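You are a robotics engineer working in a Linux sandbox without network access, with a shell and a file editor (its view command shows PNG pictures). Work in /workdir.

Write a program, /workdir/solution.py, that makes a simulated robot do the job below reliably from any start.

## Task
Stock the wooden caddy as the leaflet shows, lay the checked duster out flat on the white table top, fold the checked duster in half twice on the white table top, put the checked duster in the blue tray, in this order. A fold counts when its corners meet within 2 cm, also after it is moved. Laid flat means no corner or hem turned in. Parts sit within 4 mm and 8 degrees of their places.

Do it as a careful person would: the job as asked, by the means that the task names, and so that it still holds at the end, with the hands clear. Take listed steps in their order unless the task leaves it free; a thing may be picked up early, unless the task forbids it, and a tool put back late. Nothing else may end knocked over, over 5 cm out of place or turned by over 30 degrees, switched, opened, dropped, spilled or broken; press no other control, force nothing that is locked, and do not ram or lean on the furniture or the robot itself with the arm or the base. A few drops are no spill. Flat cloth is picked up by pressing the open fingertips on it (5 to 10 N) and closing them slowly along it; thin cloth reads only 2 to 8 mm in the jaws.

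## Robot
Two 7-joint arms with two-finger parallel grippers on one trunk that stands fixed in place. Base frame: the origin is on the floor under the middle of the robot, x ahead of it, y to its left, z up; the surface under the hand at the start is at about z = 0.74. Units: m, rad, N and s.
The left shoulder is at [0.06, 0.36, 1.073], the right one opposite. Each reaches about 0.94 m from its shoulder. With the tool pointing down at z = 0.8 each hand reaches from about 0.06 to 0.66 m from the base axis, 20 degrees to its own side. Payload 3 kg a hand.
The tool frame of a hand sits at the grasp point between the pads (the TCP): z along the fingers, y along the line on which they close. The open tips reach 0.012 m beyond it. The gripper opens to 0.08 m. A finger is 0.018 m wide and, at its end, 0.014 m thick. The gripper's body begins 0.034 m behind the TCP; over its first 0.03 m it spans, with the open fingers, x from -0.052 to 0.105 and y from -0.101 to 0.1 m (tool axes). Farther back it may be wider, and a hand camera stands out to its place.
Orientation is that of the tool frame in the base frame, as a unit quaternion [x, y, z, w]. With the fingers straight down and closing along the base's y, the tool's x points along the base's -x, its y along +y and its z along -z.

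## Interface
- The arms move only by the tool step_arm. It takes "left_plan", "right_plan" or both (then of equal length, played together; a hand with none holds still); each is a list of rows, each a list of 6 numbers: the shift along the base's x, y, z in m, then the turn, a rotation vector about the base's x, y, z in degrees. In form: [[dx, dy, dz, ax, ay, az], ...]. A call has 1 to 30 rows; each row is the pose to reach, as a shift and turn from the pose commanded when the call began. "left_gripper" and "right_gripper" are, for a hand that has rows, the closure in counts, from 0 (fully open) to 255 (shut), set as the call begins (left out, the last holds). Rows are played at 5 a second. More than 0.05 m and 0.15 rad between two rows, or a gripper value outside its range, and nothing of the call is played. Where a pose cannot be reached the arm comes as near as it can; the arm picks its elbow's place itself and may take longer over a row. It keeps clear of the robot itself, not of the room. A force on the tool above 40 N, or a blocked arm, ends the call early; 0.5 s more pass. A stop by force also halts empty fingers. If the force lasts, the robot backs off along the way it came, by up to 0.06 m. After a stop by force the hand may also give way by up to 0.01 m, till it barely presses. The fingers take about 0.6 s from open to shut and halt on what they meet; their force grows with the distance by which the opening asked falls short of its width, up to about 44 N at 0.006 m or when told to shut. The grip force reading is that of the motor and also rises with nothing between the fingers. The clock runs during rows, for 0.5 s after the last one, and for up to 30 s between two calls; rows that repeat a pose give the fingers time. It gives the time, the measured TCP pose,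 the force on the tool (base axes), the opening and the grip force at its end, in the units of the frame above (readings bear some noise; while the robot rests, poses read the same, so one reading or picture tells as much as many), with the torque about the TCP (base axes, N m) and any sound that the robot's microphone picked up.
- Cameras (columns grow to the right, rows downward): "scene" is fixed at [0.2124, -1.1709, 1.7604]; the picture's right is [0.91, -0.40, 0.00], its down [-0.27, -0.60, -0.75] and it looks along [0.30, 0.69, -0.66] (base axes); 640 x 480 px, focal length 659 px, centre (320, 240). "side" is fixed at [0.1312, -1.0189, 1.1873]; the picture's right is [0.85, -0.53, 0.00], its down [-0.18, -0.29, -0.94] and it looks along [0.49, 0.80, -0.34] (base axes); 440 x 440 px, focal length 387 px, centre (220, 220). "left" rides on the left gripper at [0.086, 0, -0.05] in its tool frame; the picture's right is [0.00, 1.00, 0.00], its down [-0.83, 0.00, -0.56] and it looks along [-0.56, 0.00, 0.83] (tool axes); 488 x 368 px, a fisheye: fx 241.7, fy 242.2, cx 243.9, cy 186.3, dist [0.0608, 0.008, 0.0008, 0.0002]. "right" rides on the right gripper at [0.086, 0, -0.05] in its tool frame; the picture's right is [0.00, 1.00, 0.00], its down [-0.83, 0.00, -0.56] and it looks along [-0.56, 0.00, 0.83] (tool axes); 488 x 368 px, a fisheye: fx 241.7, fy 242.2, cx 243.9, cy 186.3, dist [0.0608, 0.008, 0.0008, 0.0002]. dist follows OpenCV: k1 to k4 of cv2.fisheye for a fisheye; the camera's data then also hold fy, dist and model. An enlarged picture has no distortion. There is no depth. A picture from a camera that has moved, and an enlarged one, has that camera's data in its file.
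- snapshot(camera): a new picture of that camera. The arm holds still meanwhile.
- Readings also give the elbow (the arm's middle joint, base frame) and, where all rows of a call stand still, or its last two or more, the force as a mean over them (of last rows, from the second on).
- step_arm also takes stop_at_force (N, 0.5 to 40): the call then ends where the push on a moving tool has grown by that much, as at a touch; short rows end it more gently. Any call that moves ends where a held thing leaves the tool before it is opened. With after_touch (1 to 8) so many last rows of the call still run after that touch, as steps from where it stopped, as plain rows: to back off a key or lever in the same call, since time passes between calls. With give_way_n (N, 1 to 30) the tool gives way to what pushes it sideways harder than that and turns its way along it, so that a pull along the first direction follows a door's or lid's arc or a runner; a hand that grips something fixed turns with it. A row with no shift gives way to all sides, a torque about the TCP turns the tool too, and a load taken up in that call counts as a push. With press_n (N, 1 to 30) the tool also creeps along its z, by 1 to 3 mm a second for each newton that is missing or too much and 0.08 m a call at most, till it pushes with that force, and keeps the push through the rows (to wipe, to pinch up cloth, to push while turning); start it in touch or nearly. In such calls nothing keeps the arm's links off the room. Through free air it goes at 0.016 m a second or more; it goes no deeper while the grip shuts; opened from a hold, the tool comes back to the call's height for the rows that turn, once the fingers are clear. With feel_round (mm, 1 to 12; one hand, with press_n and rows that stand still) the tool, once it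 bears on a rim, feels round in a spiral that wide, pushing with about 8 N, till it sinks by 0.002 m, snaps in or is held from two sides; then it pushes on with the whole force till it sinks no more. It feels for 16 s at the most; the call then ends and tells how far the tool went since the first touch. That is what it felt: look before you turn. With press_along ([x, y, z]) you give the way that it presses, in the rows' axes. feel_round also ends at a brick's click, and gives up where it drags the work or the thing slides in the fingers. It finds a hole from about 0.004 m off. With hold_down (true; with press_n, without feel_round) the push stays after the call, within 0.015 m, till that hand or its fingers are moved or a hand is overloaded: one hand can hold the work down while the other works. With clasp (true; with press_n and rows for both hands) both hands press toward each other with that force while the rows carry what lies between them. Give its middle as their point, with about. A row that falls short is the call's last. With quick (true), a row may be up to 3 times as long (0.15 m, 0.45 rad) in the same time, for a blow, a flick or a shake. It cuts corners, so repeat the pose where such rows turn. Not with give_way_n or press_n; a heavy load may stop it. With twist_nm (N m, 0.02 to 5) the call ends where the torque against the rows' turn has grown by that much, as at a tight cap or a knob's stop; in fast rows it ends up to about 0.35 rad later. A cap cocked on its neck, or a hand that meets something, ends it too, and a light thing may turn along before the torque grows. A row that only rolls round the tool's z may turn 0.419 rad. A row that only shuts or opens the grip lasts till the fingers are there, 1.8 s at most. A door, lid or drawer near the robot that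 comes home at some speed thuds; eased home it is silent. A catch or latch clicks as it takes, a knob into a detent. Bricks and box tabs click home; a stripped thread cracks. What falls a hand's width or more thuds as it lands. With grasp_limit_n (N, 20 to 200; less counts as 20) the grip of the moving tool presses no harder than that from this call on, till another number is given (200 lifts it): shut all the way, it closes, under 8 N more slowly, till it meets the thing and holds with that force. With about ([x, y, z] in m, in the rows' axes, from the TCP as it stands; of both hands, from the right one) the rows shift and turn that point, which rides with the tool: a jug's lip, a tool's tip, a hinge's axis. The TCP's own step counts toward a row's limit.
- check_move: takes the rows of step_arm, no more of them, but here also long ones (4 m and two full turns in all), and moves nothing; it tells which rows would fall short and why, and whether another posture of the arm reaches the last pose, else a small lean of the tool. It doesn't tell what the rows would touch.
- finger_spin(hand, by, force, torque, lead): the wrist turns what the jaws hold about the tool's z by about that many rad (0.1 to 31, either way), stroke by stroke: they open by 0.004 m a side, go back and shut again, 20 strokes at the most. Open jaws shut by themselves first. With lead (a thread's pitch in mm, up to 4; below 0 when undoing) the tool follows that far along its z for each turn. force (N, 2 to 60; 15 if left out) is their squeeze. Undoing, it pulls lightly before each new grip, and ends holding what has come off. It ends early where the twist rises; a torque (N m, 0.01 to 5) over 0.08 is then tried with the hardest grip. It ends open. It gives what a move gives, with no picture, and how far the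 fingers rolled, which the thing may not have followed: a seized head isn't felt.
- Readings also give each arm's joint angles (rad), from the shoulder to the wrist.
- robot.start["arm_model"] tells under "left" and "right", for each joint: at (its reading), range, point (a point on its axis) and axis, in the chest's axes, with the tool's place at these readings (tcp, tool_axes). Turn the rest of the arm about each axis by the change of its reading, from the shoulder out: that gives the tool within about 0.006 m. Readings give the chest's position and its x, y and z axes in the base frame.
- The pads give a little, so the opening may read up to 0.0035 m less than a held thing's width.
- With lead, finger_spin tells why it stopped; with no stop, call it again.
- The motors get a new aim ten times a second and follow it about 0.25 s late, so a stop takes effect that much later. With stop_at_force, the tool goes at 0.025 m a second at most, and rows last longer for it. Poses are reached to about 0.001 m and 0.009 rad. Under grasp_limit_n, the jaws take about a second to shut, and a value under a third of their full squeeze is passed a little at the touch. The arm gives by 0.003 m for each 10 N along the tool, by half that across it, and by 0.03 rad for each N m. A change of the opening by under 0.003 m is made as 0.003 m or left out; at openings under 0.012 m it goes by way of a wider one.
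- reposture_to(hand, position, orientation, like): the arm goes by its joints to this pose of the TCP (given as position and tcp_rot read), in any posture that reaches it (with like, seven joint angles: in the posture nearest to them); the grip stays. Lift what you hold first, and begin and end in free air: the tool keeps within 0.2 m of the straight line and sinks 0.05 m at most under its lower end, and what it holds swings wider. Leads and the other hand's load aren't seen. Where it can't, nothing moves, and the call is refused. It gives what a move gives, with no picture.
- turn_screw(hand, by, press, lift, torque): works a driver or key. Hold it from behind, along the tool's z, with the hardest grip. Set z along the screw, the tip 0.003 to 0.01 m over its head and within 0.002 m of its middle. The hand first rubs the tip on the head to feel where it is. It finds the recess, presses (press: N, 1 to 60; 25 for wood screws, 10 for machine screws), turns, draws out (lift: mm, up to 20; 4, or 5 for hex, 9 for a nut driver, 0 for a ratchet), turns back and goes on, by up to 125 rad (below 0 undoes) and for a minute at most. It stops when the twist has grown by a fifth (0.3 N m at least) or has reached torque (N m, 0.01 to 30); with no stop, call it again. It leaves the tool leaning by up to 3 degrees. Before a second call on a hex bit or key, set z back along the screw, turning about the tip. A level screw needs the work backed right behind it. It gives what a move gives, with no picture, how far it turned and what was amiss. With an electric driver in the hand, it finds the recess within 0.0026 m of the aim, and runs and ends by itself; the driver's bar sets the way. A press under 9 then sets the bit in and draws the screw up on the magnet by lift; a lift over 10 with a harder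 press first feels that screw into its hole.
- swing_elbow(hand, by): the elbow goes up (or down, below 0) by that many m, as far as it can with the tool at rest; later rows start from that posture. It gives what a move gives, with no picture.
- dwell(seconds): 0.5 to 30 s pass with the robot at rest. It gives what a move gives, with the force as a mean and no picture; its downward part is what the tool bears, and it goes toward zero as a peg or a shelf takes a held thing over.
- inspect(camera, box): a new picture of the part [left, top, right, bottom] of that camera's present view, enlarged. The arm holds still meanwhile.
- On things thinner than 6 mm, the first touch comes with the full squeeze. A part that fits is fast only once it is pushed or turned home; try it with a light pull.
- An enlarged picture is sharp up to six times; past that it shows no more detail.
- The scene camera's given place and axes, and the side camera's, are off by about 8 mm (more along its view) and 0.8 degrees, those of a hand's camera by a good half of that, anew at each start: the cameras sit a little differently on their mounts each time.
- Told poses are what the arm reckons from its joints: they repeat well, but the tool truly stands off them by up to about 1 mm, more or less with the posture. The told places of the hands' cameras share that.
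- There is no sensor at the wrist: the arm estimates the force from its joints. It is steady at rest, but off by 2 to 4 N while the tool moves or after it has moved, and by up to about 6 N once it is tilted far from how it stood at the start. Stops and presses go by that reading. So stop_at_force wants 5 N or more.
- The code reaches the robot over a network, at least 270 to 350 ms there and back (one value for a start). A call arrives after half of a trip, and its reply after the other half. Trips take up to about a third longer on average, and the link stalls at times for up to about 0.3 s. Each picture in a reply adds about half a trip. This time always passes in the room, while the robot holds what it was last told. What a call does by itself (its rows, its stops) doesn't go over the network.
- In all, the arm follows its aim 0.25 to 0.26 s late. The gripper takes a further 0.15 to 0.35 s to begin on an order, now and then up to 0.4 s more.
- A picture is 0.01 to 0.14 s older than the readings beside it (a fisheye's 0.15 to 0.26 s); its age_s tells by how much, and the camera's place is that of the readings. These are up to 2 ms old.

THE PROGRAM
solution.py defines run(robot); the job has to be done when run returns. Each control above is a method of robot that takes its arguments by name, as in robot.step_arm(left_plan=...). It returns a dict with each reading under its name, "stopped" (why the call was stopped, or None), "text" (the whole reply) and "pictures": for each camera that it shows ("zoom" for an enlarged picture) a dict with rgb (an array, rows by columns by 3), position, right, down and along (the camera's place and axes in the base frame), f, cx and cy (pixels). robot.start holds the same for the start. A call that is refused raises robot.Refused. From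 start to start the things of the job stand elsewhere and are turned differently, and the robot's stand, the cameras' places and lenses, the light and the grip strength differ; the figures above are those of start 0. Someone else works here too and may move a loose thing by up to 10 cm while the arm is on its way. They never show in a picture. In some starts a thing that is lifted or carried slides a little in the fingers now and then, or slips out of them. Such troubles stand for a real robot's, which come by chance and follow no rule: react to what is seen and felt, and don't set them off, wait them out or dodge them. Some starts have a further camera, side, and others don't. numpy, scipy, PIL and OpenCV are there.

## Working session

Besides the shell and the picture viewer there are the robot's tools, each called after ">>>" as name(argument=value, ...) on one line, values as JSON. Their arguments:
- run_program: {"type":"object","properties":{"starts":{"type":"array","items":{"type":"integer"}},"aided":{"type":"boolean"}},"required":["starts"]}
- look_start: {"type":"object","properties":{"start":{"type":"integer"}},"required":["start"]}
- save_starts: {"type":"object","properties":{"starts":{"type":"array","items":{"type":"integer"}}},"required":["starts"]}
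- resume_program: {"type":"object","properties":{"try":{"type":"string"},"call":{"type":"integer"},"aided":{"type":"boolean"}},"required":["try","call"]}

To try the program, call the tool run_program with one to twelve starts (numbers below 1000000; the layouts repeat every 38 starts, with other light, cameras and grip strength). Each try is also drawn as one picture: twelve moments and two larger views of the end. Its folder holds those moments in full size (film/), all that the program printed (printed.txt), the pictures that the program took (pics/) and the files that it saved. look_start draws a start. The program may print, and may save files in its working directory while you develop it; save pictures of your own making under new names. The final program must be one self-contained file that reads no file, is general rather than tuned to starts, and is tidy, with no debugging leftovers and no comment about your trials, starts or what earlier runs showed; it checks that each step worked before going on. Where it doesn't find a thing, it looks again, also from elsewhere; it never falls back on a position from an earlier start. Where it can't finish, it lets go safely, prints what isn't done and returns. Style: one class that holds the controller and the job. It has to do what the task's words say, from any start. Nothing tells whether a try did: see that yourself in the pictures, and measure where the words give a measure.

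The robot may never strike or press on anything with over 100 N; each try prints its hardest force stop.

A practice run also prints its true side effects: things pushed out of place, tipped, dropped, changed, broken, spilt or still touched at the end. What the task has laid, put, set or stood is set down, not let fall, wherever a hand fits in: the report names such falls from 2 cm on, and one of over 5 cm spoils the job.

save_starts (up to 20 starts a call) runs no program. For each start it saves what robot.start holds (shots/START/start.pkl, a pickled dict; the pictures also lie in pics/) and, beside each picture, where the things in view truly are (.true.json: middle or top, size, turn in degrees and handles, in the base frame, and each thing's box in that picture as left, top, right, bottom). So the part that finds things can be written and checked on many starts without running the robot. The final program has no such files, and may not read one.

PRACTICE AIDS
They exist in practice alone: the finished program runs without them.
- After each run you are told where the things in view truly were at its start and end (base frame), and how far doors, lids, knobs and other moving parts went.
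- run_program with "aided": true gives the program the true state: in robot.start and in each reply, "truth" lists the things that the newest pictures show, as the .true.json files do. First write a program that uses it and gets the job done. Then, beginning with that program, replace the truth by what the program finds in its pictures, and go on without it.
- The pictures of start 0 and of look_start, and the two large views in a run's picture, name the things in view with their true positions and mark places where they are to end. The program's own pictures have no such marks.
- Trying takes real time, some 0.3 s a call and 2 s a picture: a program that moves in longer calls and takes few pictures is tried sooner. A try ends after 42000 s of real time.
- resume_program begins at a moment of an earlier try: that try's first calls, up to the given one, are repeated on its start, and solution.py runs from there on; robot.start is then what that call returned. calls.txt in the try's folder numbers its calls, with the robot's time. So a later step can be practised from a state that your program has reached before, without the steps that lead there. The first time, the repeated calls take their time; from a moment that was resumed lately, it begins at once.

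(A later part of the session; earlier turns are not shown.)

```bash
cd /workdir && cat tools/lg.sh tools/build.sh; cd tools; for r in 235 249 242 252; do echo == $r; ./lg.sh ../runs/107_start$r | cut -c1-220 | tail -42; done
```

```text
#!/bin/bash
for r in "$@"; do echo "== $r"; grep "^  P\|drift\|overhangs\|Trouble\|STAGE\|limit\|Error\|READY\|^X" $r/log.txt | sed 's/, / /g; s/\. / /g; s/  */ /g' | uniq -c | sed 's/^ *1 //' | cut -c1-180; done
#!/bin/bash
cd /workdir; cat src/[a-y]_*.py "$@" > solution.py; python3 -c "import ast;ast.parse(open('solution.py').read())"
== 235
== ../runs/107_start235
Trouble with the green spool: the fingers did not close on it
STAGE stocked 200
STAGE flat
 overhangs [-347.082 -28.1721]
 overhangs [ 6.0877 11.1043]
 overhangs [10.0233 10.3836]
 P start [[-8 158 1] [-8 -158 1] [405 158 1] [403 -158 2]] l [ 8 140 56.] w80.0 r [ 7 -138 56.] w79.7 draw 16
 P shut [[8 154 22] [9 -154 22] [405 158 1] [403 -158 2]] l [ 9 140 4.] w1.8 r [ 9 -137 5.] w1.9 draw 16
 drift [2.8788 5.5318] 0.017 1.7929151
 P apex [[178 151 215] [179 -157 214] [389 164 1] [393 -152 1]] l [179 138 198.] w1.8 r [ 179 -139 197.] w1.8 draw 16
 P over [[373 155 28] [379 -153 28] [391 167 1] [402 -151 2]] l [374 142 10.] w1.8 r [ 378 -135 11.] w1.8 draw 16
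 overhangs [-396.7275 -188.8635]
 overhangs [8.5419 8.5247]
 P start [[-3 3 3] [-10 -1 1] [310 0 3] [307 -1 2]] l [ 8 -16 56.] w79.7 r [ 8 -183 56.] w79.7 draw 0
 P shut [[8 -8 29] [8 -11 28] [302 8 3] [300 7 2]] l [ 10 -17 8.] w2.8 r [ 9 -184 6.] w1.9 draw 0
Trouble hook missed
 overhangs [12.8372 7.7789]
 overhangs [10.1898 10.0877]
 P start [[-12 -3 5] [-12 -4 7] [302 4 3] [300 3 2]] l [ 8 -19 56.] w79.6 r [ 8 -184 55.] w79.9 draw 0
 P shut [[5 -14 30] [5 -18 35] [298 8 3] [296 7 2]] l [ 9 -20 5.] w2.6 r [ 10 -184 8.] w2.2 draw 0
 drift [-1.0592 3.0478] -0.032 1.9012359
 P apex [[141 -12 170] [142 -16 175] [303 7 3] [301 6 2]] l [142 -17 145.] w2.6 r [ 144 -182 148.] w2.2 draw 0
 P over [[285 -5 35] [286 -9 40] [323 9 3] [320 9 2]] l [286 -11 10.] w2.6 r [ 286 -176 11.] w2.2 draw 0
 overhangs [-302.1401 -335.6514]
 overhangs [ 8.9439 11.0592]
READY
 overhangs [ 9.4642 11.2828]
 P start [[-3 6 6] [-13 6 3] [2 -6 1] [-1 -7 3]] l [ 8 187 59.] w79.4 r [ 8 14 59.] w40.0 draw 0
 P shut [[7 12 32] [3 11 36] [-2 -4 5] [9 -2 21]] l [ 10 187 10.] w4.8 r [ 9 15 8.] w3.4 draw 0
 P hang [[110 12 214] [108 11 219] [85 147 27] [110 -3 203]] l [110 188 190.] w4.0 r [110 14 190.] w3.2 draw 0
 P over [[106 -241 41] [104 -242 46] [215 -128 5] [105 -255 30]] l [108 -66 17.] w4.0 r [ 105 -238 16.] w3.4 draw 0
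STAGE stowed 0.1862068742017866
STAGE home 0.1864617923329066
== 249
Trouble hook missed
 overhangs [12.1158 8.9337]
 P start [[13 9 2] [-8 -1 23] [-16 -4 9] [0 -4 1]] l [ 8 180 59.] w29.7 r [ 8 13 58.] w29.7 draw 0
 P shut [[13 9 2] [6 2 36] [5 1 34] [0 -3 1]] l [ 9 179 7.] w7.6 r [ 9 12 8.] w3.0 draw 0
Trouble hook missed
Trouble with the duster: its hem could not be taken
Trouble bare
Trouble in laying the duster out: it is not in the fingers
      2 Trouble bare
STAGE flat
 overhangs [-348.5267 -28.9683]
 overhangs [7.9296 8.7278]
 overhangs [9.2337 9.1691]
 P start [[-8 154 1] [5 -147 10] [409 155 1] [407 -162 3]] l [ 8 139 56.] w79.9 r [ 7 -139 56.] w79.9 draw 20
 P shut [[6 152 29] [12 -145 8] [395 162 1] [405 -155 2]] l [ 10 139 5.] w2.0 r [ 9 -139 4.] w1.7 draw 20
 drift [-2.9804 17.1807] 0.058 1.7510638
 P apex [[175 150 223] [174 -147 201] [375 172 1] [392 -144 2]] l [175 136 199.] w2.0 r [ 173 -142 198.] w1.7 draw 20
 P over [[359 163 34] [374 -134 14] [382 172 1] [394 -145 4]] l [360 149 10.] w2.0 r [ 373 -128 10.] w1.7 draw 20
 overhangs [-392.1285 -179.1969]
 overhangs [9.879 6.9894]
 overhangs [11.1167 12.5741]
 P start [[-7 6 7] [-13 0 -3] [305 4 1] [295 -10 3]] l [ 8 -14 56.] w79.5 r [ 8 -183 55.] w79.5 draw 0
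 P shut [[10 10 21] [8 4 18] [307 -2 1] [295 -15 3]] l [ 9 -14 5.] w2.6 r [ 10 -184 4.] w3.0 draw 0
 drift [-0.7451 -4.3413] -0.016 1.74557
 P apex [[146 9 164] [144 3 161] [305 -2 1] [293 -15 3]] l [145 -15 148.] w2.6 r [ 145 -185 148.] w3.0 draw 0
 P over [[292 2 27] [290 -3 24] [314 -9 1] [303 -25 2]] l [290 -21 11.] w2.6 r [ 287 -190 12.] w3.0 draw 0
 overhangs [-331.4127 -320.6244]
 overhangs [10.2379 8.14 ]
 overhangs [11.148 9.8302]
READY
 overhangs [10.9265 9.5845]
 P start [[6 15 2] [-6 -1 1] [-12 -7 0] [3 -7 17]] l [ 8 183 59.] w79.9 r [ 8 12 59.] w39.9 draw 0
 P shut [[12 18 12] [9 1 20] [5 -3 37] [10 -5 28]] l [ 10 183 10.] w3.0 r [10 11 10.] w5.3 draw 0
Trouble hook missed
 overhangs [ 6.3462 14.9003]
 overhangs [10.4452 10.3631]
 P start [[7 17 2] [-4 -2 1] [-15 -6 3] [1 -9 16]] l [ 8 183 59.] w79.9 r [ 8 9 59.] w29.7 draw 0
 P shut [[10 22 14] [8 1 19] [3 -1 39] [9 -4 31]] l [ 9 183 7.] w4.0 r [ 9 11 9.] w5.9 draw 0
 P hang [[110 20 195] [110 0 200] [108 -2 221] [112 -5 212]] l [110 182 190.] w4.0 r [110 10 190.] w4.3 draw 0
 P over [[113 -226 24] [112 -246 29] [111 -248 50] [115 -251 41]] l [114 -63 16.] w4.0 r [ 113 -236 19.] w5.0 draw 0
STAGE stowed 0.0309515750810843
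STAGE home 0.03038091506192665
== 242
== ../runs/107_start242
Trouble with the red spool: the fingers did not close on it
Trouble with the blue pot: stopped in row 5 (left hand): the held thing left the tool; the commanded pose is now the measured one
Trouble with the blue pot: stopped (left hand): the held thing left the tool; the commanded pose is now the measured one
STAGE stocked 280
STAGE flat
 overhangs [-349.4553 -31.3623]
 overhangs [7.5759 9.1532]
 overhangs [ 9.1915 10.4621]
 P start [[-13 157 2] [-8 -155 0] [402 157 1] [402 -158 1]] l [ 8 141 57.] w80.0 r [ 7 -136 56.] w80.0 draw 47
 P shut [[6 151 32] [8 -150 27] [400 156 1] [402 -158 1]] l [ 9 141 5.] w1.9 r [ 9 -136 6.] w1.9 draw 47
 drift [-3.7804 -0.1155] 0.005 1.7686918
 P apex [[146 147 224] [146 -154 218] [352 157 1] [354 -159 1]] l [146 138 196.] w1.9 r [ 146 -140 197.] w1.9 draw 47
 P over [[333 143 38] [337 -157 32] [354 156 1] [364 -161 1]] l [334 134 11.] w1.9 r [ 337 -143 10.] w1.9 draw 47
 overhangs [-364.2127 -153.2196]
 overhangs [9.2469 7.063 ]
 overhangs [10.6176 10.1695]
 P start [[-7 4 3] [-12 -5 0] [306 1 1] [306 0 3]] l [ 8 -17 56.] w80.0 r [ 8 -188 56.] w79.7 draw 0
 P shut [[10 2 30] [8 -7 25] [302 -4 1] [303 -5 2]] l [ 11 -17 7.] w4.2 r [ 10 -187 7.] w3.8 draw 0
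 drift [-5.4951 -3.7583] 0.005 1.8636261
 P apex [[145 3 169] [144 -7 166] [301 -4 1] [302 -4 2]] l [144 -17 148.] w2.6 r [ 146 -188 151.] w3.2 draw 0
 P over [[283 -2 33] [282 -11 30] [307 -3 1] [309 -3 2]] l [283 -22 12.] w2.9 r [ 288 -192 12.] w3.5 draw 0
 overhangs [-328.7365 -318.1792]
 overhangs [8.1299 8.0008]
 overhangs [11.1813 10.1777]
READY
 overhangs [10.3687 10.1482]
 P start [[-4 3 8] [-5 0 2] [-4 -1 1] [-11 -3 7]] l [ 8 183 59.] w80.0 r [ 8 16 58.] w40.0 draw 0
 P shut [[10 7 26] [10 4 18] [-2 0 1] [8 1 28]] l [ 9 183 8.] w3.8 r [ 9 17 9.] w4.2 draw 0
 P hang [[111 5 206] [110 3 199] [33 139 1] [110 1 209]] l [110 183 190.] w2.9 r [110 16 190.] w3.5 draw 0
 P over [[108 -244 33] [106 -247 26] [147 -117 5] [107 -249 36]] l [113 -66 17.] w3.2 r [ 107 -233 17.] w3.8 draw 0
Trouble with the duster: its corners are not where they belong
Trouble in laying the duster out: it is not in the fingers
Trouble in laying the duster out: a pose was out of reach
Trouble in laying the duster out: it is not in the fingers
Trouble in laying the duster out: a pose was out of reach
Trouble bare
== 252
== ../runs/107_start252
Trouble with the red spool: the fingers did not close on it
STAGE stocked 200
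Trouble bare
STAGE flat
 overhangs [-350.2219 -31.9195]
 overhangs [ 7.7976 12.2808]
 overhangs [10.9228 10.405 ]
Trouble with the duster: the arms have no free way
STAGE flat
 overhangs [-29.6846 -28.623 ]
 overhangs [11.3571 9.9269]
Trouble with the duster: the arms have no free way
STAGE flat
 overhangs [-29.5205 -27.7028]
 overhangs [12.3619 11.3216]
Trouble with the duster: the arms have no free way
STAGE flat
 overhangs [-30.0247 -26.9949]
 overhangs [11.1907 12.7804]
Trouble with the duster: the arms have no free way
STAGE flat
 overhangs [-29.9847 -28.2673]
 overhangs [11.0784 11.3066]
Trouble with the duster: the arms have no free way
STAGE flat
 overhangs [-30.2351 -27.4301]
 overhangs [11.7883 10.5715]
Trouble with the duster: the arms have no free way
 raise RuntimeError("it would not stay folded")
RuntimeError: it would not stay folded
```

```bash
cd /workdir && cat > tools/stw.py <<'E'
import sys,re,ast,glob,numpy as np
for f in sorted(glob.glob('runs/*/log.txt')):
    if int(f[5:8])<int(sys.argv[1]): continue
    L=open(f).read().split('\n'); ready=False
    for l in L:
        if l.startswith('READY'): ready=True
        if l.startswith('STAGE') or 'with the duster' in l: ready=False
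        if ready and l.startswith('  P start'): S=np.array(ast.literal_eval(re.search(r'\[\[.*?\]\]',l).group()))
        if ready and l.startswith('  P shut'):
            T=np.array(ast.literal_eval(re.search(r'\[\[.*?\]\]',l).group())); o=np.argsort(T[:,2])
            print(f[5:17].replace('start',''),'x',S[o,0],'y',S[o,1],'z',S[o,2],'-> z',T[o,2],re.findall(r'w([\d.]+)',l),'MISS' if T[:,2].min()<9 else '')
E
python3 tools/stw.py 80
```

```text
097_148 x [144 150 145 139] y [ 5  2 -4 -3] z [ 1  2  6 16] -> z [ 1  2  6 16] ['3.8', '5.2'] MISS
101_195 x [ -4  -7  -6 -11] y [-2 -3  8 -2] z [ 1  3 11  9] -> z [19 30 34 36] ['5.1', '5.5'] 
101_201 x [-2 -6 -9 -6] y [ 0 -5  1  3] z [1 2 3 6] -> z [15 24 31 32] ['5.2', '6.7'] 
101_226 x [ -7  -1  -9 -13] y [-1 -4  3  2] z [1 6 2 3] -> z [18 25 28 34] ['5.3', '4.2'] 
107_232 x [ -7  -9  -3 -14] y [-3 -2 -3  8] z [2 5 8 2] -> z [19 28 28 30] ['6.0', '5.3'] 
107_235 x [  2  -1  -3 -13] y [-6 -7  6  6] z [1 3 6 3] -> z [ 5 21 32 36] ['4.8', '3.4'] MISS
107_240 x [ -8 -10  -6 -11] y [ 2  0 -2  0] z [ 0  2 10  3] -> z [20 27 31 32] ['5.0', '5.3'] 
107_242 x [ -4  -5  -4 -11] y [-1  0  3 -3] z [1 2 8 7] -> z [ 1 18 26 28] ['3.8', '4.2'] MISS
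107_243 x [ -8  -9  -5 -13] y [ 1 -1  0  1] z [ 1  2 14  9] -> z [18 26 34 37] ['5.0', '6.3'] 
107_245 x [  4   4  -7 -12] y [-2 -3  5  0] z [ 1  4 12 -1] -> z [ 5  8 29 31] ['4.0', '2.8'] MISS
107_245 x [ -2  -2 -12 -16] y [-2 -2  4  0] z [ 3  5 13  8] -> z [17 24 39 40] ['4.0', '4.7'] 
107_249 x [  4  12 -11  10] y [-4  4 -2  3] z [ 1  2 21 30] -> z [ 1  2 34 35] ['2.6', '3.0'] MISS
107_249 x [ 15   3 -14  -4] y [ 9 -4 -4  0] z [ 2  1  6 24] -> z [ 1  1 29 32] ['2.6', '2.6'] MISS
107_249 x [  0  13 -16  -8] y [-4  9 -4 -1] z [ 1  2  9 23] -> z [ 1  2 34 36] ['7.6', '3.0'] MISS
107_249 x [  6  -6   3 -12] y [15 -1 -7 -7] z [ 2  1 17  0] -> z [12 20 28 37] ['3.0', '5.3'] 
107_249 x [  7  -4   1 -15] y [17 -2 -9 -6] z [ 2  1 16  3] -> z [14 19 31 39] ['4.0', '5.9'] 
107_250 x [ -3  -5  -6 -11] y [-2 -1  5 -2] z [1 3 7 4] -> z [19 25 35 36] ['4.3', '5.2'] 
107_255 x [ -9   2  -7 -11] y [ 5 -1 -1 -3] z [0 9 0 3] -> z [22 27 29 34] ['5.2', '6.7'] 
```

```bash
cd /workdir && cat > tools/stw.py <<'E'
import sys,re,ast,glob,numpy as np
kind=sys.argv[2]
for f in sorted(glob.glob('runs/*/log.txt')):
    if int(f[5:8])<int(sys.argv[1]): continue
    L=open(f).read().split('\n'); k=None
    for l in L:
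        if l.startswith('  P start'):
            S=np.array(ast.literal_eval(re.search(r'\[\[.*?\]\]',l).group())); m=S[:,0].max(); k='1' if m>360 else '2' if m>250 else 's'; n=4 if k=='s' else 2
        if k!=kind: continue
        if l.startswith('  P shut'):
            T=np.array(ast.literal_eval(re.search(r'\[\[.*?\]\]',l).group()))[:n]; o=np.argsort(T[:,2])
            print('\n'+f[5:17].replace('start',''),'x',S[o,0],'y',S[o,1],'z',S[o,2],'-> z',T[o,2],*re.findall(r'w([\d.]+)',l),l.split()[-1],'MISS' if T[:,2].min()<7 else '',end=' ')
        if l.startswith('  P hang') or l.startswith('  P apex'): print('|',*re.findall(r'w([\d.]+)',l),end='')
print()
E
python3 tools/stw.py 97 s | cut -c1-8,70-; python3 tools/stw.py 97 2;  python3 tools/stw.py 101 1
```

```text
097_148  2  6 16] 3.8 5.2 0 MISS | 3.7 3.9
101_195 30 34 36] 5.1 5.5 0  | 4.3 4.3
101_201 ] 5.2 6.7 23  | 4.3 4.3
101_226 8 34] 5.3 4.2 0  | 4.1 4.1
107_232 8 30] 6.0 5.3 0  | 4.3 4.3
107_235 2 36] 4.8 3.4 0 MISS | 4.0 3.2
107_240 27 31 32] 5.0 5.3 0  | 4.1 4.1
107_242 6 28] 3.8 4.2 0 MISS | 2.9 3.5
107_243 26 34 37] 5.0 6.3 2  | 4.0 4.0
107_245  8 29 31] 4.0 2.8 0 MISS 
107_245 24 39 40] 4.0 4.7 0  | 4.0 4.0
107_249  2 34 35] 2.6 3.0 0 MISS 
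107_249  1 29 32] 2.6 2.6 0 MISS 
107_249  2 34 36] 7.6 3.0 0 MISS 
107_249 20 28 37] 3.0 5.3 0  
107_249 19 31 39] 4.0 5.9 0  | 4.0 4.3
107_250 5 36] 4.3 5.2 0  | 4.0 4.2
107_255 9 34] 5.2 6.7 0  | 4.3 4.3

097_148 x [-11  -7] y [2 1] z [-3  2] -> z [15 18] 2.6 2.8 0  | 2.5 2.8
101_190 x [-9 -4] y [0 3] z [0 3] -> z [17 19] 2.5 3.0 6  | 2.5 2.5
101_195 x [-11  -3] y [-5  8] z [1 4] -> z [19 21] 2.3 3.1 0  | 2.3 2.7
101_199 x [-8 -7] y [ 2 -2] z [4 6] -> z [ 8 19] 1.7 4.1 0  
101_199 x [ -9 -13] y [ 2 -4] z [ 4 10] -> z [17 19] 4.3 2.7 0  | 3.9 2.7
101_201 x [-1 -9] y [ 5 -1] z [4 2] -> z [29 30] 2.9 3.8 23  | 2.9 2.9
101_226 x [-7 -5] y [ 0 -6] z [ 8 13] -> z [20 27] 4.1 2.9 0  | 2.7 2.9
107_232 x [-6 -2] y [2 1] z [1 3] -> z [16 20] 2.6 3.8 0  | 2.6 2.9
107_235 x [-10  -3] y [-1  3] z [1 3] -> z [28 29] 2.8 1.9 0  
107_235 x [-12 -12] y [-3 -4] z [5 7] -> z [30 35] 2.6 2.2 0  | 2.6 2.2
107_240 x [-5 -9] y [-2 -2] z [10  3] -> z [17 17] 2.5 3.2 0  | 2.5 2.6
107_242 x [-12  -7] y [-5  4] z [0 3] -> z [25 30] 4.2 3.8 0  | 2.6 3.2
107_243 x [-11  -5] y [-5  0] z [4 8] -> z [27 35] 2.6 2.6 2  | 2.6 2.6
107_245 x [-8 -4] y [1 4] z [ 1 10] -> z [24 33] 2.5 3.4 0  | 2.5 2.5
107_249 x [-12 -10] y [-4  4] z [-4  2] -> z [ 2 25] 4.0 2.6 0 MISS | 4.0 2.6
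107_249 x [-13  -7] y [0 6] z [-3  7] -> z [18 21] 2.6 3.0 0  | 2.6 3.0
107_250 x [-10  -5] y [-5  4] z [1 3] -> z [24 27] 3.1 3.2 0  | 2.6 2.6
107_255 x [-9 -9] y [-1  1] z [1 3] -> z [22 31] 4.3 3.8 0  | 2.6 2.6

101_190 x [-7 -7] y [-161  156] z [1 0] -> z [26 34] 2.0 2.0 23  | 2.0 2.0
101_195 x [-16  -8] y [-145  163] z [-5  4] -> z [16 31] 2.0 3.1 0  | 2.0 3.1
101_199 x [-7 -8] y [ 152 -158] z [1 1] -> z [22 23] 2.0 2.5 17  | 2.0 2.0
101_201 x [-10  -8] y [-158  160] z [1 1] -> z [25 30] 2.0 2.6 101  | 2.0 2.0
101_226 x [-11  -9] y [ 154 -159] z [1 1] -> z [19 24] 1.8 2.2 0  | 1.8 2.0
107_232 x [ -9 -11] y [ 170 -142] z [1 4] -> z [19 27] 1.9 1.9 58  | 1.9 1.9
107_235 x [-8 -8] y [ 158 -158] z [1 1] -> z [22 22] 1.8 1.9 16  | 1.8 1.8
107_240 x [ -8 -11] y [ 154 -156] z [1 2] -> z [30 31] 1.9 1.9 48  | 1.9 1.9
107_242 x [ -8 -13] y [-155  157] z [0 2] -> z [27 32] 1.9 1.9 47  | 1.9 1.9
107_243 x [-10  -9] y [ 158 -156] z [0 5] -> z [25 35] 3.0 2.6 83  | 2.0 2.6
107_245 x [ -6 -10] y [ 163 -151] z [ 1 -3] -> z [19 31] 1.9 1.9 6  | 1.9 1.9
107_249 x [  0 -10] y [-152  157] z [12  4] -> z [13 26] 2.0 2.0 15  | 2.0 2.0
107_249 x [ 5 -8] y [-147  154] z [10  1] -> z [ 8 29] 2.0 1.7 20  | 2.0 1.7
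107_250 x [ -7 -11] y [ 160 -156] z [0 2] -> z [29 30] 2.0 2.0 61  | 2.0 2.0
107_255 x [-12 -10] y [-155  157] z [1 1] -> z [27 33] 2.0 2.0 67  | 2.0 2.0
```

```bash
cd /workdir && for r in 235 242 255; do echo == $r; awk '/READY/{f=1} f' runs/107_start$r/log.txt | grep -B5 -A8 "P shut" | sed 's/p\[[^]]*\]//g' | cut -c1-150; done; grep -n "excess\|weave" runs/107_start249/log.txt | tail -14;  grep -n "excess\|weave" runs/107_start235/log.txt | tail -7
```

```text
== 235
#473 995.9/1791 step  l n3  f[-0.8, 1.1, 0.4] w0.0395 r n3  f[-0.1, -1.2, 0.7] w0.04  
#474 997.4/1795 step  l n3  f[-1.2, 1.3, 0.4] w0.0205 r n3  f[-0.6, -1.8, 0.0] w0.02  
#475 999.3/1802 step  l n3  f[0.0, 1.6, 7.4] w0.0048 r n3  f[0.0, -1.1, 4.4] w0.0034  
#476 999.3/1803 insp left  
#477 999.3/1806 insp right  
  P shut [[7, 12, 32], [3, 11, 36], [-2, -4, 5], [9, -2, 21]] l [ 10. 187.  10.] w4.8 r [ 9. 15.  8.] w3.4 draw 0
#478 1005.2/1827 step  l n20  f[-1.3, -0.4, -0.3] w0.004 r n20  f[-0.4, -1.3, -0.4] w0.0032  
  P hang [[110, 12, 214], [108, 11, 219], [85, 147, 27], [110, -3, 203]] l [110. 188. 190.] w4.0 r [110.  14. 190.] w3.2 draw 0
#479 1010.0/1844 step  l n20  f[-0.2, 1.1, 0.3] w0.004 r n20  f[-0.7, -0.7, 0.0] w0.0032  
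#480 1015.0/1866 step  l n21  f[0.6, -0.1, 3.8] w0.004 r n21  f[-0.3, -1.2, 2.6] w0.0034  
#481 1015.0/1869 insp left  
#482 1015.0/1873 insp right  
  P over [[106, -241, 41], [104, -242, 46], [215, -128, 5], [105, -255, 30]] l [108. -66.  17.] w4.0 r [ 105. -238.   16.] w3.4 draw 0
#483 1017.7/1886 step  l n1  f[-0.5, 0.2, 0.1] w0.03 r n1  f[-0.6, -1.9, -0.1] w0.0304  
== 242
#522 1077.4/1751 step  l n3  f[-0.3, 0.5, -0.9] w0.04 r n3  f[0.7, 0.4, 1.0] w0.04  
#523 1078.9/1755 step  l n3  f[-0.1, 0.1, -1.7] w0.0198 r n3  f[1.2, 1.2, 1.8] w0.0198  
#524 1080.3/1760 step  l n3  f[0.1, -0.1, 1.5] w0.0038 r n3  f[1.5, 1.3, 4.2] w0.0042  
#525 1080.3/1763 insp left  
#526 1080.3/1766 insp right  
  P shut [[10, 7, 26], [10, 4, 18], [-2, 0, 1], [8, 1, 28]] l [  9. 183.   8.] w3.8 r [ 9. 17.  9.] w4.2 draw 0
#527 1086.3/1785 step  l n20  f[-0.4, -0.7, -1.1] w0.0029 r n20  f[-0.5, 1.0, 0.7] w0.0035  
  P hang [[111, 5, 206], [110, 3, 199], [33, 139, 1], [110, 1, 209]] l [110. 183. 190.] w2.9 r [110.  16. 190.] w3.5 draw 0
#528 1091.2/1800 step  l n20  f[-0.6, 0.1, -1.3] w0.0029 r n20  f[-1.0, 2.6, -0.1] w0.0035  
#529 1096.3/1818 step  l n21  f[0.7, 0.1, 2.3] w0.0032 r n21  f[0.5, 1.4, 3.3] w0.0038  
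#530 1096.3/1820 insp left  
#531 1096.3/1823 insp right  
  P over [[108, -244, 33], [106, -247, 26], [147, -117, 5], [107, -249, 36]] l [113. -66.  17.] w3.2 r [ 107. -233.   17.] w3.8 draw 0
#532 1098.8/1829 step  l n1  f[0.0, 0.5, -0.2] w0.0301 r n1  f[-0.2, 1.9, 1.4] w0.0298  
== 255
#507 1134.9/2036 step  l n3  f[2.2, 0.1, 1.6] w0.04 r n3  f[0.8, -1.3, -1.1] w0.04  
#508 1136.5/2044 step  l n3  f[1.2, 0.1, 1.6] w0.02 r n3  f[1.1, -1.3, -0.4] w0.02  
#509 1138.7/2055 step  l n3  f[0.0, -0.8, 4.8] w0.0052 r n3  f[1.2, -0.9, 2.0] w0.0067  
#510 1138.7/2058 insp left  
#511 1138.7/2062 insp right  
  P shut [[8, 10, 22], [10, 1, 27], [6, 4, 29], [7, 3, 34]] l [  9. 186.   8.] w5.2 r [ 9. 17.  9.] w6.7 draw 0
#512 1144.9/2090 step  l n20  f[-0.8, 0.5, -1.8] w0.0043 r n20  f[1.4, -0.9, -2.0] w0.0043  
  P hang [[109, 9, 204], [112, 0, 208], [109, 3, 211], [111, 2, 216]] l [110. 187. 190.] w4.3 r [110.  16. 190.] w4.3 draw 0
#513 1149.8/2120 step  l n20  f[-2.4, 1.0, -0.3] w0.0043 r n20  f[-0.3, 1.1, -0.4] w0.0043  
#514 1154.9/2154 step  l n21  f[0.2, 0.2, 3.6] w0.0049 r n21  f[2.1, 0.4, 1.6] w0.0043  
#515 1154.9/2156 insp left  
#516 1154.9/2161 insp right  
  P over [[114, -243, 30], [116, -252, 34], [114, -248, 37], [116, -250, 43]] l [111. -66.  16.] w4.9 r [ 115. -236.   17.] w4.3 draw 0
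#517 1157.5/2169 step  l n1  f[-1.0, -0.1, 1.3] w0.0299 r n1  f[1.1, 0.3, -1.2] w0.0304  
1155:  excess [3.5519 3.5232 7.4222 2.925 ]
1193:  excess [9.1499 2.7422 5.4162 5.9417]
1215:  excess [8.506  1.1018 7.2725 2.158 ]
1232:  excess [7.6288 0.9539 6.1298 1.9355]
1268:  excess [3.6072 9.4181 3.2368 3.5661]
1269:  weave [np.float64(0.9532945118898823), np.float64(0.8183787624765418)]
1275:  excess [ 2.3265  3.2959  4.0029 10.0765]
1295:  excess [3.8958 5.2477 5.5818 9.8197]
1311:  excess [5.1693 9.2985 4.0256 4.9519]
1331:  excess [5.6329 8.4473 3.69   5.8485]
1355:  excess [8.0242 8.7203 2.2142 6.4666]
1369:  excess [7.6192 8.2768 2.193  6.6724]
1400:  excess [8.4881 5.3094 3.3056 8.3703]
1401:  weave [np.float64(0.9223355176330652), np.float64(0.7770772240303333)]
580:  excess [-0.5162  4.8393  3.4934  6.9502]
581:  weave [np.float64(0.9280707842373456), np.float64(0.930389310824951)]
587:  excess [-0.6653  4.5289  4.105   6.3275]
606:  excess [9.6881 6.036  0.6661 5.783 ]
624:  excess [9.3166 4.463  0.8671 5.7873]
655:  excess [1.4486 4.2536 0.8093 8.7916]
656:  weave [np.float64(0.9280821792525342), np.float64(0.8897717925057963)]
```

```bash
cd /workdir && cd tools && ./lg.sh ../runs/107_start249 | head -30 | cut -c1-170; grep -n "lies\|excess\|weave\|STAGE\|DUSTER" ../runs/107_start249/log.txt | cut -c1-200 | head -60
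```

```text
== ../runs/107_start249
STAGE stocked 178
STAGE flat
 overhangs [-349.2765 -28.919 ]
 overhangs [10.5574 11.834 ]
 P start [[-10 157 4] [0 -152 12] [401 155 1] [404 -161 1]] l [ 8 138 56.] w79.9 r [ 8 -140 56.] w79.9 draw 15
 P shut [[9 152 26] [12 -144 13] [400 153 1] [402 -163 1]] l [ 10 138 7.] w2.0 r [ 10 -140 6.] w2.0 draw 15
 drift [-2.5492 -7.3389] -0.014 1.7031914
 P apex [[178 151 216] [178 -145 203] [385 148 1] [385 -167 1]] l [179 137 197.] w2.0 r [ 178 -142 196.] w2.0 draw 15
 P over [[372 142 30] [367 -154 17] [394 148 1] [389 -170 2]] l [372 128 11.] w2.0 r [ 367 -151 11.] w2.0 draw 15
 overhangs [-399.462 -190.2366]
 overhangs [8.7718 7.4383]
 overhangs [11.0539 11.9601]
 P start [[-10 4 2] [-12 -4 -4] [304 3 1] [294 -2 3]] l [ 8 -16 56.] w79.9 r [ 8 -185 56.] w79.9 draw 0
 P shut [[5 -5 25] [11 -4 2] [297 4 1] [288 -1 3]] l [ 9 -16 4.] w4.0 r [ 9 -185 6.] w2.6 draw 0
 drift [-6.4273 0.74 ] -0.005 1.8419324
 P apex [[142 -3 169] [143 -3 146] [297 4 1] [288 -1 3]] l [144 -15 148.] w4.0 r [ 144 -184 149.] w2.6 draw 0
 P over [[280 -1 34] [281 0 11] [304 5 1] [297 -3 2]] l [283 -13 13.] w4.0 r [ 282 -182 11.] w2.6 draw 0
 overhangs [-319.4125 -329.1085]
 overhangs [11.0959 6.1739]
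 overhangs [9.5688 8.9346]
READY
 overhangs [ 9.3689 10.0342]
 P start [[12 4 2] [10 3 30] [-11 -2 21] [4 -4 1]] l [ 8 180 59.] w79.5 r [ 8 14 59.] w39.9 draw 0
 P shut [[15 8 2] [8 2 35] [8 -1 34] [0 -4 1]] l [ 10 179 11.] w2.6 r [11 15 11.] w3.0 draw 0
Trouble hook missed
 overhangs [11.5811 12.6747]
 overhangs [11.1641 12.1135]
 P start [[15 9 2] [-4 0 24] [-14 -4 6] [3 -4 1]] l [ 8 179 59.] w79.9 r [ 8 13 59.] w30.0 draw 0
 P shut [[13 8 1] [9 1 32] [9 -2 29] [1 -4 1]] l [ 9 179 8.] w2.6 r [11 14 10.] w2.6 draw 0
90:#80 138.5/144 step  l n12 p[0.6567, 0.3038, 0.7906] f[0.0, 2.2, 1.1] w0.0439  stop_at_force stopped in row 12 (left hand): the force on the tool changed by as much as was asked; the commanded pose 
143:#120 204.8/212 step  l n4 p[0.72, 0.2925, 0.7955] f[0.0, 1.5, 0.6] w0.0353  stop_at_force stopped in row 4 (left hand): the force on the tool changed by as much as was asked; the commanded pose no
222:STAGE stocked 178
239:  DUSTER 1 [[0.573, -0.009], [0.63, -0.099], [0.699, -0.173], [0.544, -0.129]] adj [107. 101. 161. 124.] 0.814 0.18
240:  lies [-257. -167. -217. -144.   31.   30.] [0.2  0.27 0.36 0.17]
246:#196 348.3/367 step  r n9 p[0.5737, -0.1559, 0.7542] f[-2.0, 1.1, 0.2] w0.0419  stop_at_force stopped in row 9 (right hand): the force on the tool changed by as much as was asked; the commanded po
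260:  DUSTER 2 [[0.604, -0.011], [0.57, 0.028], [0.744, -0.131], [0.66, -0.35]] adj [ 52. 236. 235. 344.] 0.786 0.42
261:  lies [ -24.  -38. -104. -104.   53.   32.] [-0.01 -0.57  0.14  0.18]
269:#212 399.0/511 step  l n9 p[0.5609, 0.0162, 0.7544] f[0.3, 2.1, 1.3] w0.0413  stop_at_force stopped in row 7 (left hand): the force on the tool changed by as much as was asked; the commanded pose 
270:#213 401.3/517 step  r n9 p[0.711, -0.1502, 0.7552] f[0.4, 0.4, -0.7] w0.0419  stop_at_force stopped in row 7 (right hand): the force on the tool changed by as much as was asked; the commanded pos
275:#218 418.7/586 step  l n13 p[0.3477, 0.0985, 1.1289] f[-0.1, -1.5, 2.6] w0.0026 r n13 p[0.3313, -0.232, 1.1289] f[0.0, 3.1, -0.5] w0.002  stop_at_force stopped in row 13 (right hand): the force on
288:  DUSTER 3 [[0.532, 0.14], [0.798, 0.105], [0.814, -0.281], [0.509, -0.269]] adj [268. 386. 305. 410.] 0.771 0.94
289:  lies [  2.   5.   5. -17.  15.  12.] [-0.99 -0.94  0.24  0.88]
299:#234 459.6/664 step  l n9 p[0.7949, 0.0986, 0.7545] f[0.3, 4.4, 2.8] w0.0416  stop_at_force stopped in row 8 (left hand): the force on the tool changed by as much as was asked; the commanded pose 
300:#235 462.3/670 step  r n9 p[0.7929, -0.2582, 0.7537] f[-1.0, -0.5, -0.2] w0.0419  stop_at_force stopped in row 9 (right hand): the force on the tool changed by as much as was asked; the commanded 
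306:#240 473.2/704 step  l n13 p[0.7076, 0.064, 1.0338] f[1.1, 2.4, 0.4] w0.0026 r n13 p[0.6884, -0.3122, 1.0334] f[-2.4, 0.5, -1.1] w0.0023  stop_at_force stopped in row 4 (left hand): the force on t
319:  DUSTER 4 [[0.619, 0.094], [0.377, 0.074], [0.366, -0.318], [0.617, -0.317]] adj [258. 392. 262. 411.] 0.749 0.77
325:#254 503.0/760 step  l n9 p[0.5598, 0.049, 0.7539] f[-0.1, 1.5, 2.4] w0.0198  stop_at_force stopped in row 8 (left hand): the force on the tool changed by as much as was asked; the commanded pose 
326:#255 505.8/767 step  r n9 p[0.5595, -0.2728, 0.7537] f[-1.2, -0.4, 0.2] w0.0201  stop_at_force stopped in row 9 (right hand): the force on the tool changed by as much as was asked; the commanded p
336:  DUSTER 5 [[0.745, 0.087], [0.436, 0.088], [0.41, -0.315], [0.726, -0.325]] adj [309. 404. 316. 412.] 0.752 1.0
337:  lies [ 4.  6.  6.  6. 11.  5.] [ 1.01 -0.96 -0.84  0.87]
339:STAGE flat
343:  DUSTER 6 [[0.745, 0.087], [0.436, 0.088], [0.41, -0.315], [0.726, -0.325]] adj [309. 404. 316. 412.] 0.752 1.0
345:  excess [3.8828 4.0178 5.9445 6.3666]
350:#270 538.6/812 step  l n9 p[0.5859, 0.044, 0.7539] f[2.1, 2.3, 1.7] w0.0799  stop_at_force stopped in row 9 (left hand): the force on the tool changed by as much as was asked; the commanded pose n
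351:#271 541.3/819 step  r n9 p[0.5725, -0.2698, 0.7539] f[-1.2, 0.4, -1.0] w0.0799  stop_at_force stopped in row 9 (right hand): the force on the tool changed by as much as was asked; the commanded p
365:  DUSTER 7 [[0.391, 0.145], [0.386, -0.164], [0.789, -0.194], [0.802, 0.122]] adj [309. 404. 316. 412.] 0.752 0.99
367:  excess [5.1529 5.9491 5.9291 4.4449]
403:  DUSTER 8 [[0.8, 0.111], [0.772, -0.19], [0.776, -0.201], [0.793, 0.115]] adj [302.  12. 316.   8.] 0.755 0.51
405:  excess [8.3426 2.946  5.666  2.2914]
410:#311 640.5/1039 step  l n9 p[0.6921, 0.0726, 0.7551] f[1.6, 3.1, 1.7] w0.0799  stop_at_force stopped in row 9 (left hand): the force on the tool changed by as much as was asked; the commanded pose
411:#312 643.1/1047 step  r n9 p[0.6757, -0.1406, 0.7558] f[-1.8, -1.1, 0.8] w0.0799  stop_at_force stopped in row 9 (right hand): the force on the tool changed by as much as was asked; the commanded 
425:  DUSTER 9 [[0.392, 0.093], [0.695, 0.072], [0.706, 0.076], [0.388, 0.085]] adj [304.  12. 318.  10.] 0.755 0.51
427:  excess [7.6459 2.7579 8.1986 2.0064]
432:#326 683.5/1165 step  l n9 p[0.4397, 0.0701, 0.7569] f[2.5, 3.0, 2.8] w0.0799  stop_at_force stopped in row 8 (left hand): the force on the tool changed by as much as was asked; the commanded pose
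433:#327 686.2/1177 step  r n9 p[0.432, -0.0994, 0.7549] f[-1.1, -0.6, 1.1] w0.0799  stop_at_force stopped in row 9 (right hand): the force on the tool changed by as much as was asked; the commanded p
442:  DUSTER 10 [[0.389, 0.093], [0.692, 0.072], [0.703, 0.076], [0.387, 0.085]] adj [304.  12. 316.  10.] 0.755 0.51
444:  excess [7.6505 2.6011 6.0468 2.4189]
478:  DUSTER 11 [[0.72, 0.075], [0.698, 0.07], [0.706, 0.077], [0.699, 0.071]] adj [30. 11. 30. 23.] 0.77 0.26
480:  excess [ 4.2618 -0.5399 11.1849  6.5944]
481:  weave [np.float64(0.951930715635274), np.float64(0.9155879461950849)]
485:  DUSTER 12 [[0.72, 0.075], [0.698, 0.07], [0.706, 0.077], [0.699, 0.071]] adj [30. 11. 30. 23.] 0.77 0.26
487:  excess [ 4.012  -1.5085 11.1992  6.8382]
493:#368 766.0/1411 step  l n9 p[0.6396, -0.0164, 0.7565] f[1.4, 3.6, 3.5] w0.0795  stop_at_force stopped in row 9 (left hand): the force on the tool changed by as much as was asked; the commanded pos
505:  DUSTER 13 [[0.386, -0.031], [0.409, -0.025], [0.401, -0.033], [0.406, -0.026]] adj [30. 11. 30. 23.] 0.77 0.26
507:  excess [ 4.2154 -0.8237  8.7283  6.1251]
512:#381 797.8/1512 step  l n9 p[0.4669, 0.0669, 0.7564] f[1.4, 1.7, 2.3] w0.0795  stop_at_force stopped in row 8 (left hand): the force on the tool changed by as much as was asked; the commanded pose
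521:  DUSTER 14 [[0.383, -0.031], [0.406, -0.026], [0.398, -0.034], [0.404, -0.027]] adj [30. 11. 30. 23.] 0.77 0.26
523:  excess [ 8.0658  5.86    4.8885 -1.1521]
541:  DUSTER 15 [[0.383, -0.031], [0.406, -0.026], [0.398, -0.034], [0.404, -0.027]] adj [30. 11. 30. 23.] 0.77 0.26
543:  excess [ 9.0975  7.6614  4.731  -1.3215]
565:  DUSTER 16 [[0.378, -0.033], [0.408, -0.022], [0.395, -0.034], [0.388, -0.029]] adj [32. 18. 24. 20.] 0.763 0.27
567:  excess [ 9.8919  7.5794  3.6624 -0.9604]
571:#423 879.0/1646 step  l n9 p[0.4615, 0.0633, 0.7562] f[0.3, 1.8, 3.6] w0.0799  stop_at_force stopped in row 9 (left hand): the force on the tool changed by as much as was asked; the commanded pose
579:  DUSTER 17 [[0.379, -0.033], [0.409, -0.022], [0.396, -0.034], [0.389, -0.03]] adj [32. 18. 24. 21.] 0.764 0.27
581:  excess [ 3.2132 -1.3614 10.6299  8.0237]
603:  DUSTER 18 [[0.378, -0.033], [0.407, -0.021], [0.394, -0.034], [0.386, -0.03]] adj [32. 18. 24. 16.] 0.763 0.26
605:  excess [6.8941 0.2795 6.8067 8.0759]
639:  DUSTER 19 [[0.376, -0.031], [0.406, -0.021], [0.393, -0.033], [0.383, -0.031]] adj [32. 18. 22. 16.] 0.761 0.26
640:  lies [-250. -101. -252. -106.   10.    6.] [-0.92 -0.59  0.79 -0.81]
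```

```bash
cd /workdir && cat > tools/chk.py <<'E'
import sys,re,ast,glob,numpy as np
R=[]
for f in sorted(glob.glob('runs/*/log.txt')):
    if int(f[5:8])<int(sys.argv[1]): continue
    for l in open(f):
        if l.startswith('  DUSTER'): n=int(l.split()[1]); D=np.array(ast.literal_eval(re.search(r'\[\[.*?\]\]',l).group()))
        if l.startswith('  excess'): e=np.array([float(x) for x in re.findall(r'-?[\d.]+',l)])
        if l.startswith('  weave'):
            w=[float(x) for x in re.findall(r'\(([\d.]+)\)',l)]
            R.append((np.linalg.norm(D[:,None]-D,axis=-1).max()*1000,f[5:17],n,e.round(1),np.round(w,2),np.round(np.linalg.norm(D-np.roll(D,-1,0),axis=1)*1000)))
for r in sorted(R,key=lambda r:r[0]): print('%.0f'%r[0],*r[1:])
E
python3 tools/chk.py 87
```

```text
4 107_start240 11 [1.4 3.6 4.5 4.9] [0.98 0.95] [2. 3. 3. 4.]
7 107_start240 15 [1.1 5.3 0.8 2.5] [1.02 0.94] [4. 2. 3. 4.]
7 107_start250 15 [4.5 7.3 4.2 0.7] [0.99 0.94] [4. 6. 7. 7.]
7 101_start201 19 [1.1 1.6 5.2 6.8] [0.93 0.95] [5. 3. 6. 7.]
8 101_start201 23 [ 6.3  5.9 -0.6  3.9] [0.91 0.95] [5. 2. 6. 6.]
8 107_start243 20 [3.7 5.6 2.  2. ] [1.01 0.93] [3. 4. 4. 8.]
8 107_start243 14 [7.3 5.2 1.2 1.5] [0.97 0.95] [2. 1. 5. 8.]
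9 101_start195 23 [1.5 1.3 4.9 6.6] [0.99 0.94] [1. 7. 9. 9.]
10 107_start250 10 [2.6 1.2 1.2 7.2] [0.96 0.93] [ 6.  4. 10.  8.]
11 107_start242 12 [ 2.5 -1.4  4.6  7.1] [0.96 0.91] [ 7.  1.  7. 11.]
13 107_start255 16 [5.  3.8 3.9 1.5] [0.97 0.86] [ 4.  6. 12. 13.]
13 101_start195 19 [7.7 4.8 0.4 3.6] [0.92 0.94] [ 3.  4. 13. 12.]
14 107_start245 20 [ 0.2 -0.7  9.3 11. ] [0.96 0.94] [ 7.  8. 14.  1.]
14 101_start190 17 [5.8 3.6 2.4 5.8] [0.99 0.96] [11. 12.  4.  5.]
15 107_start255 21 [0.3 2.2 1.4 4.1] [0.94 0.77] [ 2.  5. 14. 14.]
16 101_start226 39 [ 7.3  3.  -0.1  5.6] [0.97 0.91] [ 7.  4.  5. 16.]
16 107_start232 14 [5.5 5.8 5.4 1.9] [0.99 0.93] [11. 13.  4.  6.]
16 107_start232 21 [5.  1.7 7.  8.5] [1.   0.89] [12. 16.  1.  4.]
17 107_start245 14 [ 5.  10.1  0.9  0.3] [0.96 0.94] [12.  8. 17.  1.]
17 101_start226 44 [-2.4  5.1 10.7  3.7] [0.95 0.82] [ 6. 11.  0. 17.]
18 107_start235 14 [-0.5  4.8  3.5  7. ] [0.93 0.93] [17.  9. 12.  3.]
23 107_start249 11 [ 4.3 -0.5 11.2  6.6] [0.95 0.92] [23. 11.  9. 21.]
28 107_start249 53 [8.5 5.3 3.3 8.4] [0.92 0.78] [28. 19. 10. 18.]
29 101_start199 23 [7.2 6.  6.1 7.4] [0.81 0.75] [10. 20. 29. 19.]
29 107_start249 46 [3.6 9.4 3.2 3.6] [0.95 0.82] [29. 21. 12. 16.]
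186 107_start235 18 [1.4 4.3 0.8 8.8] [0.93 0.89] [ 16.   7. 180. 184.]
```

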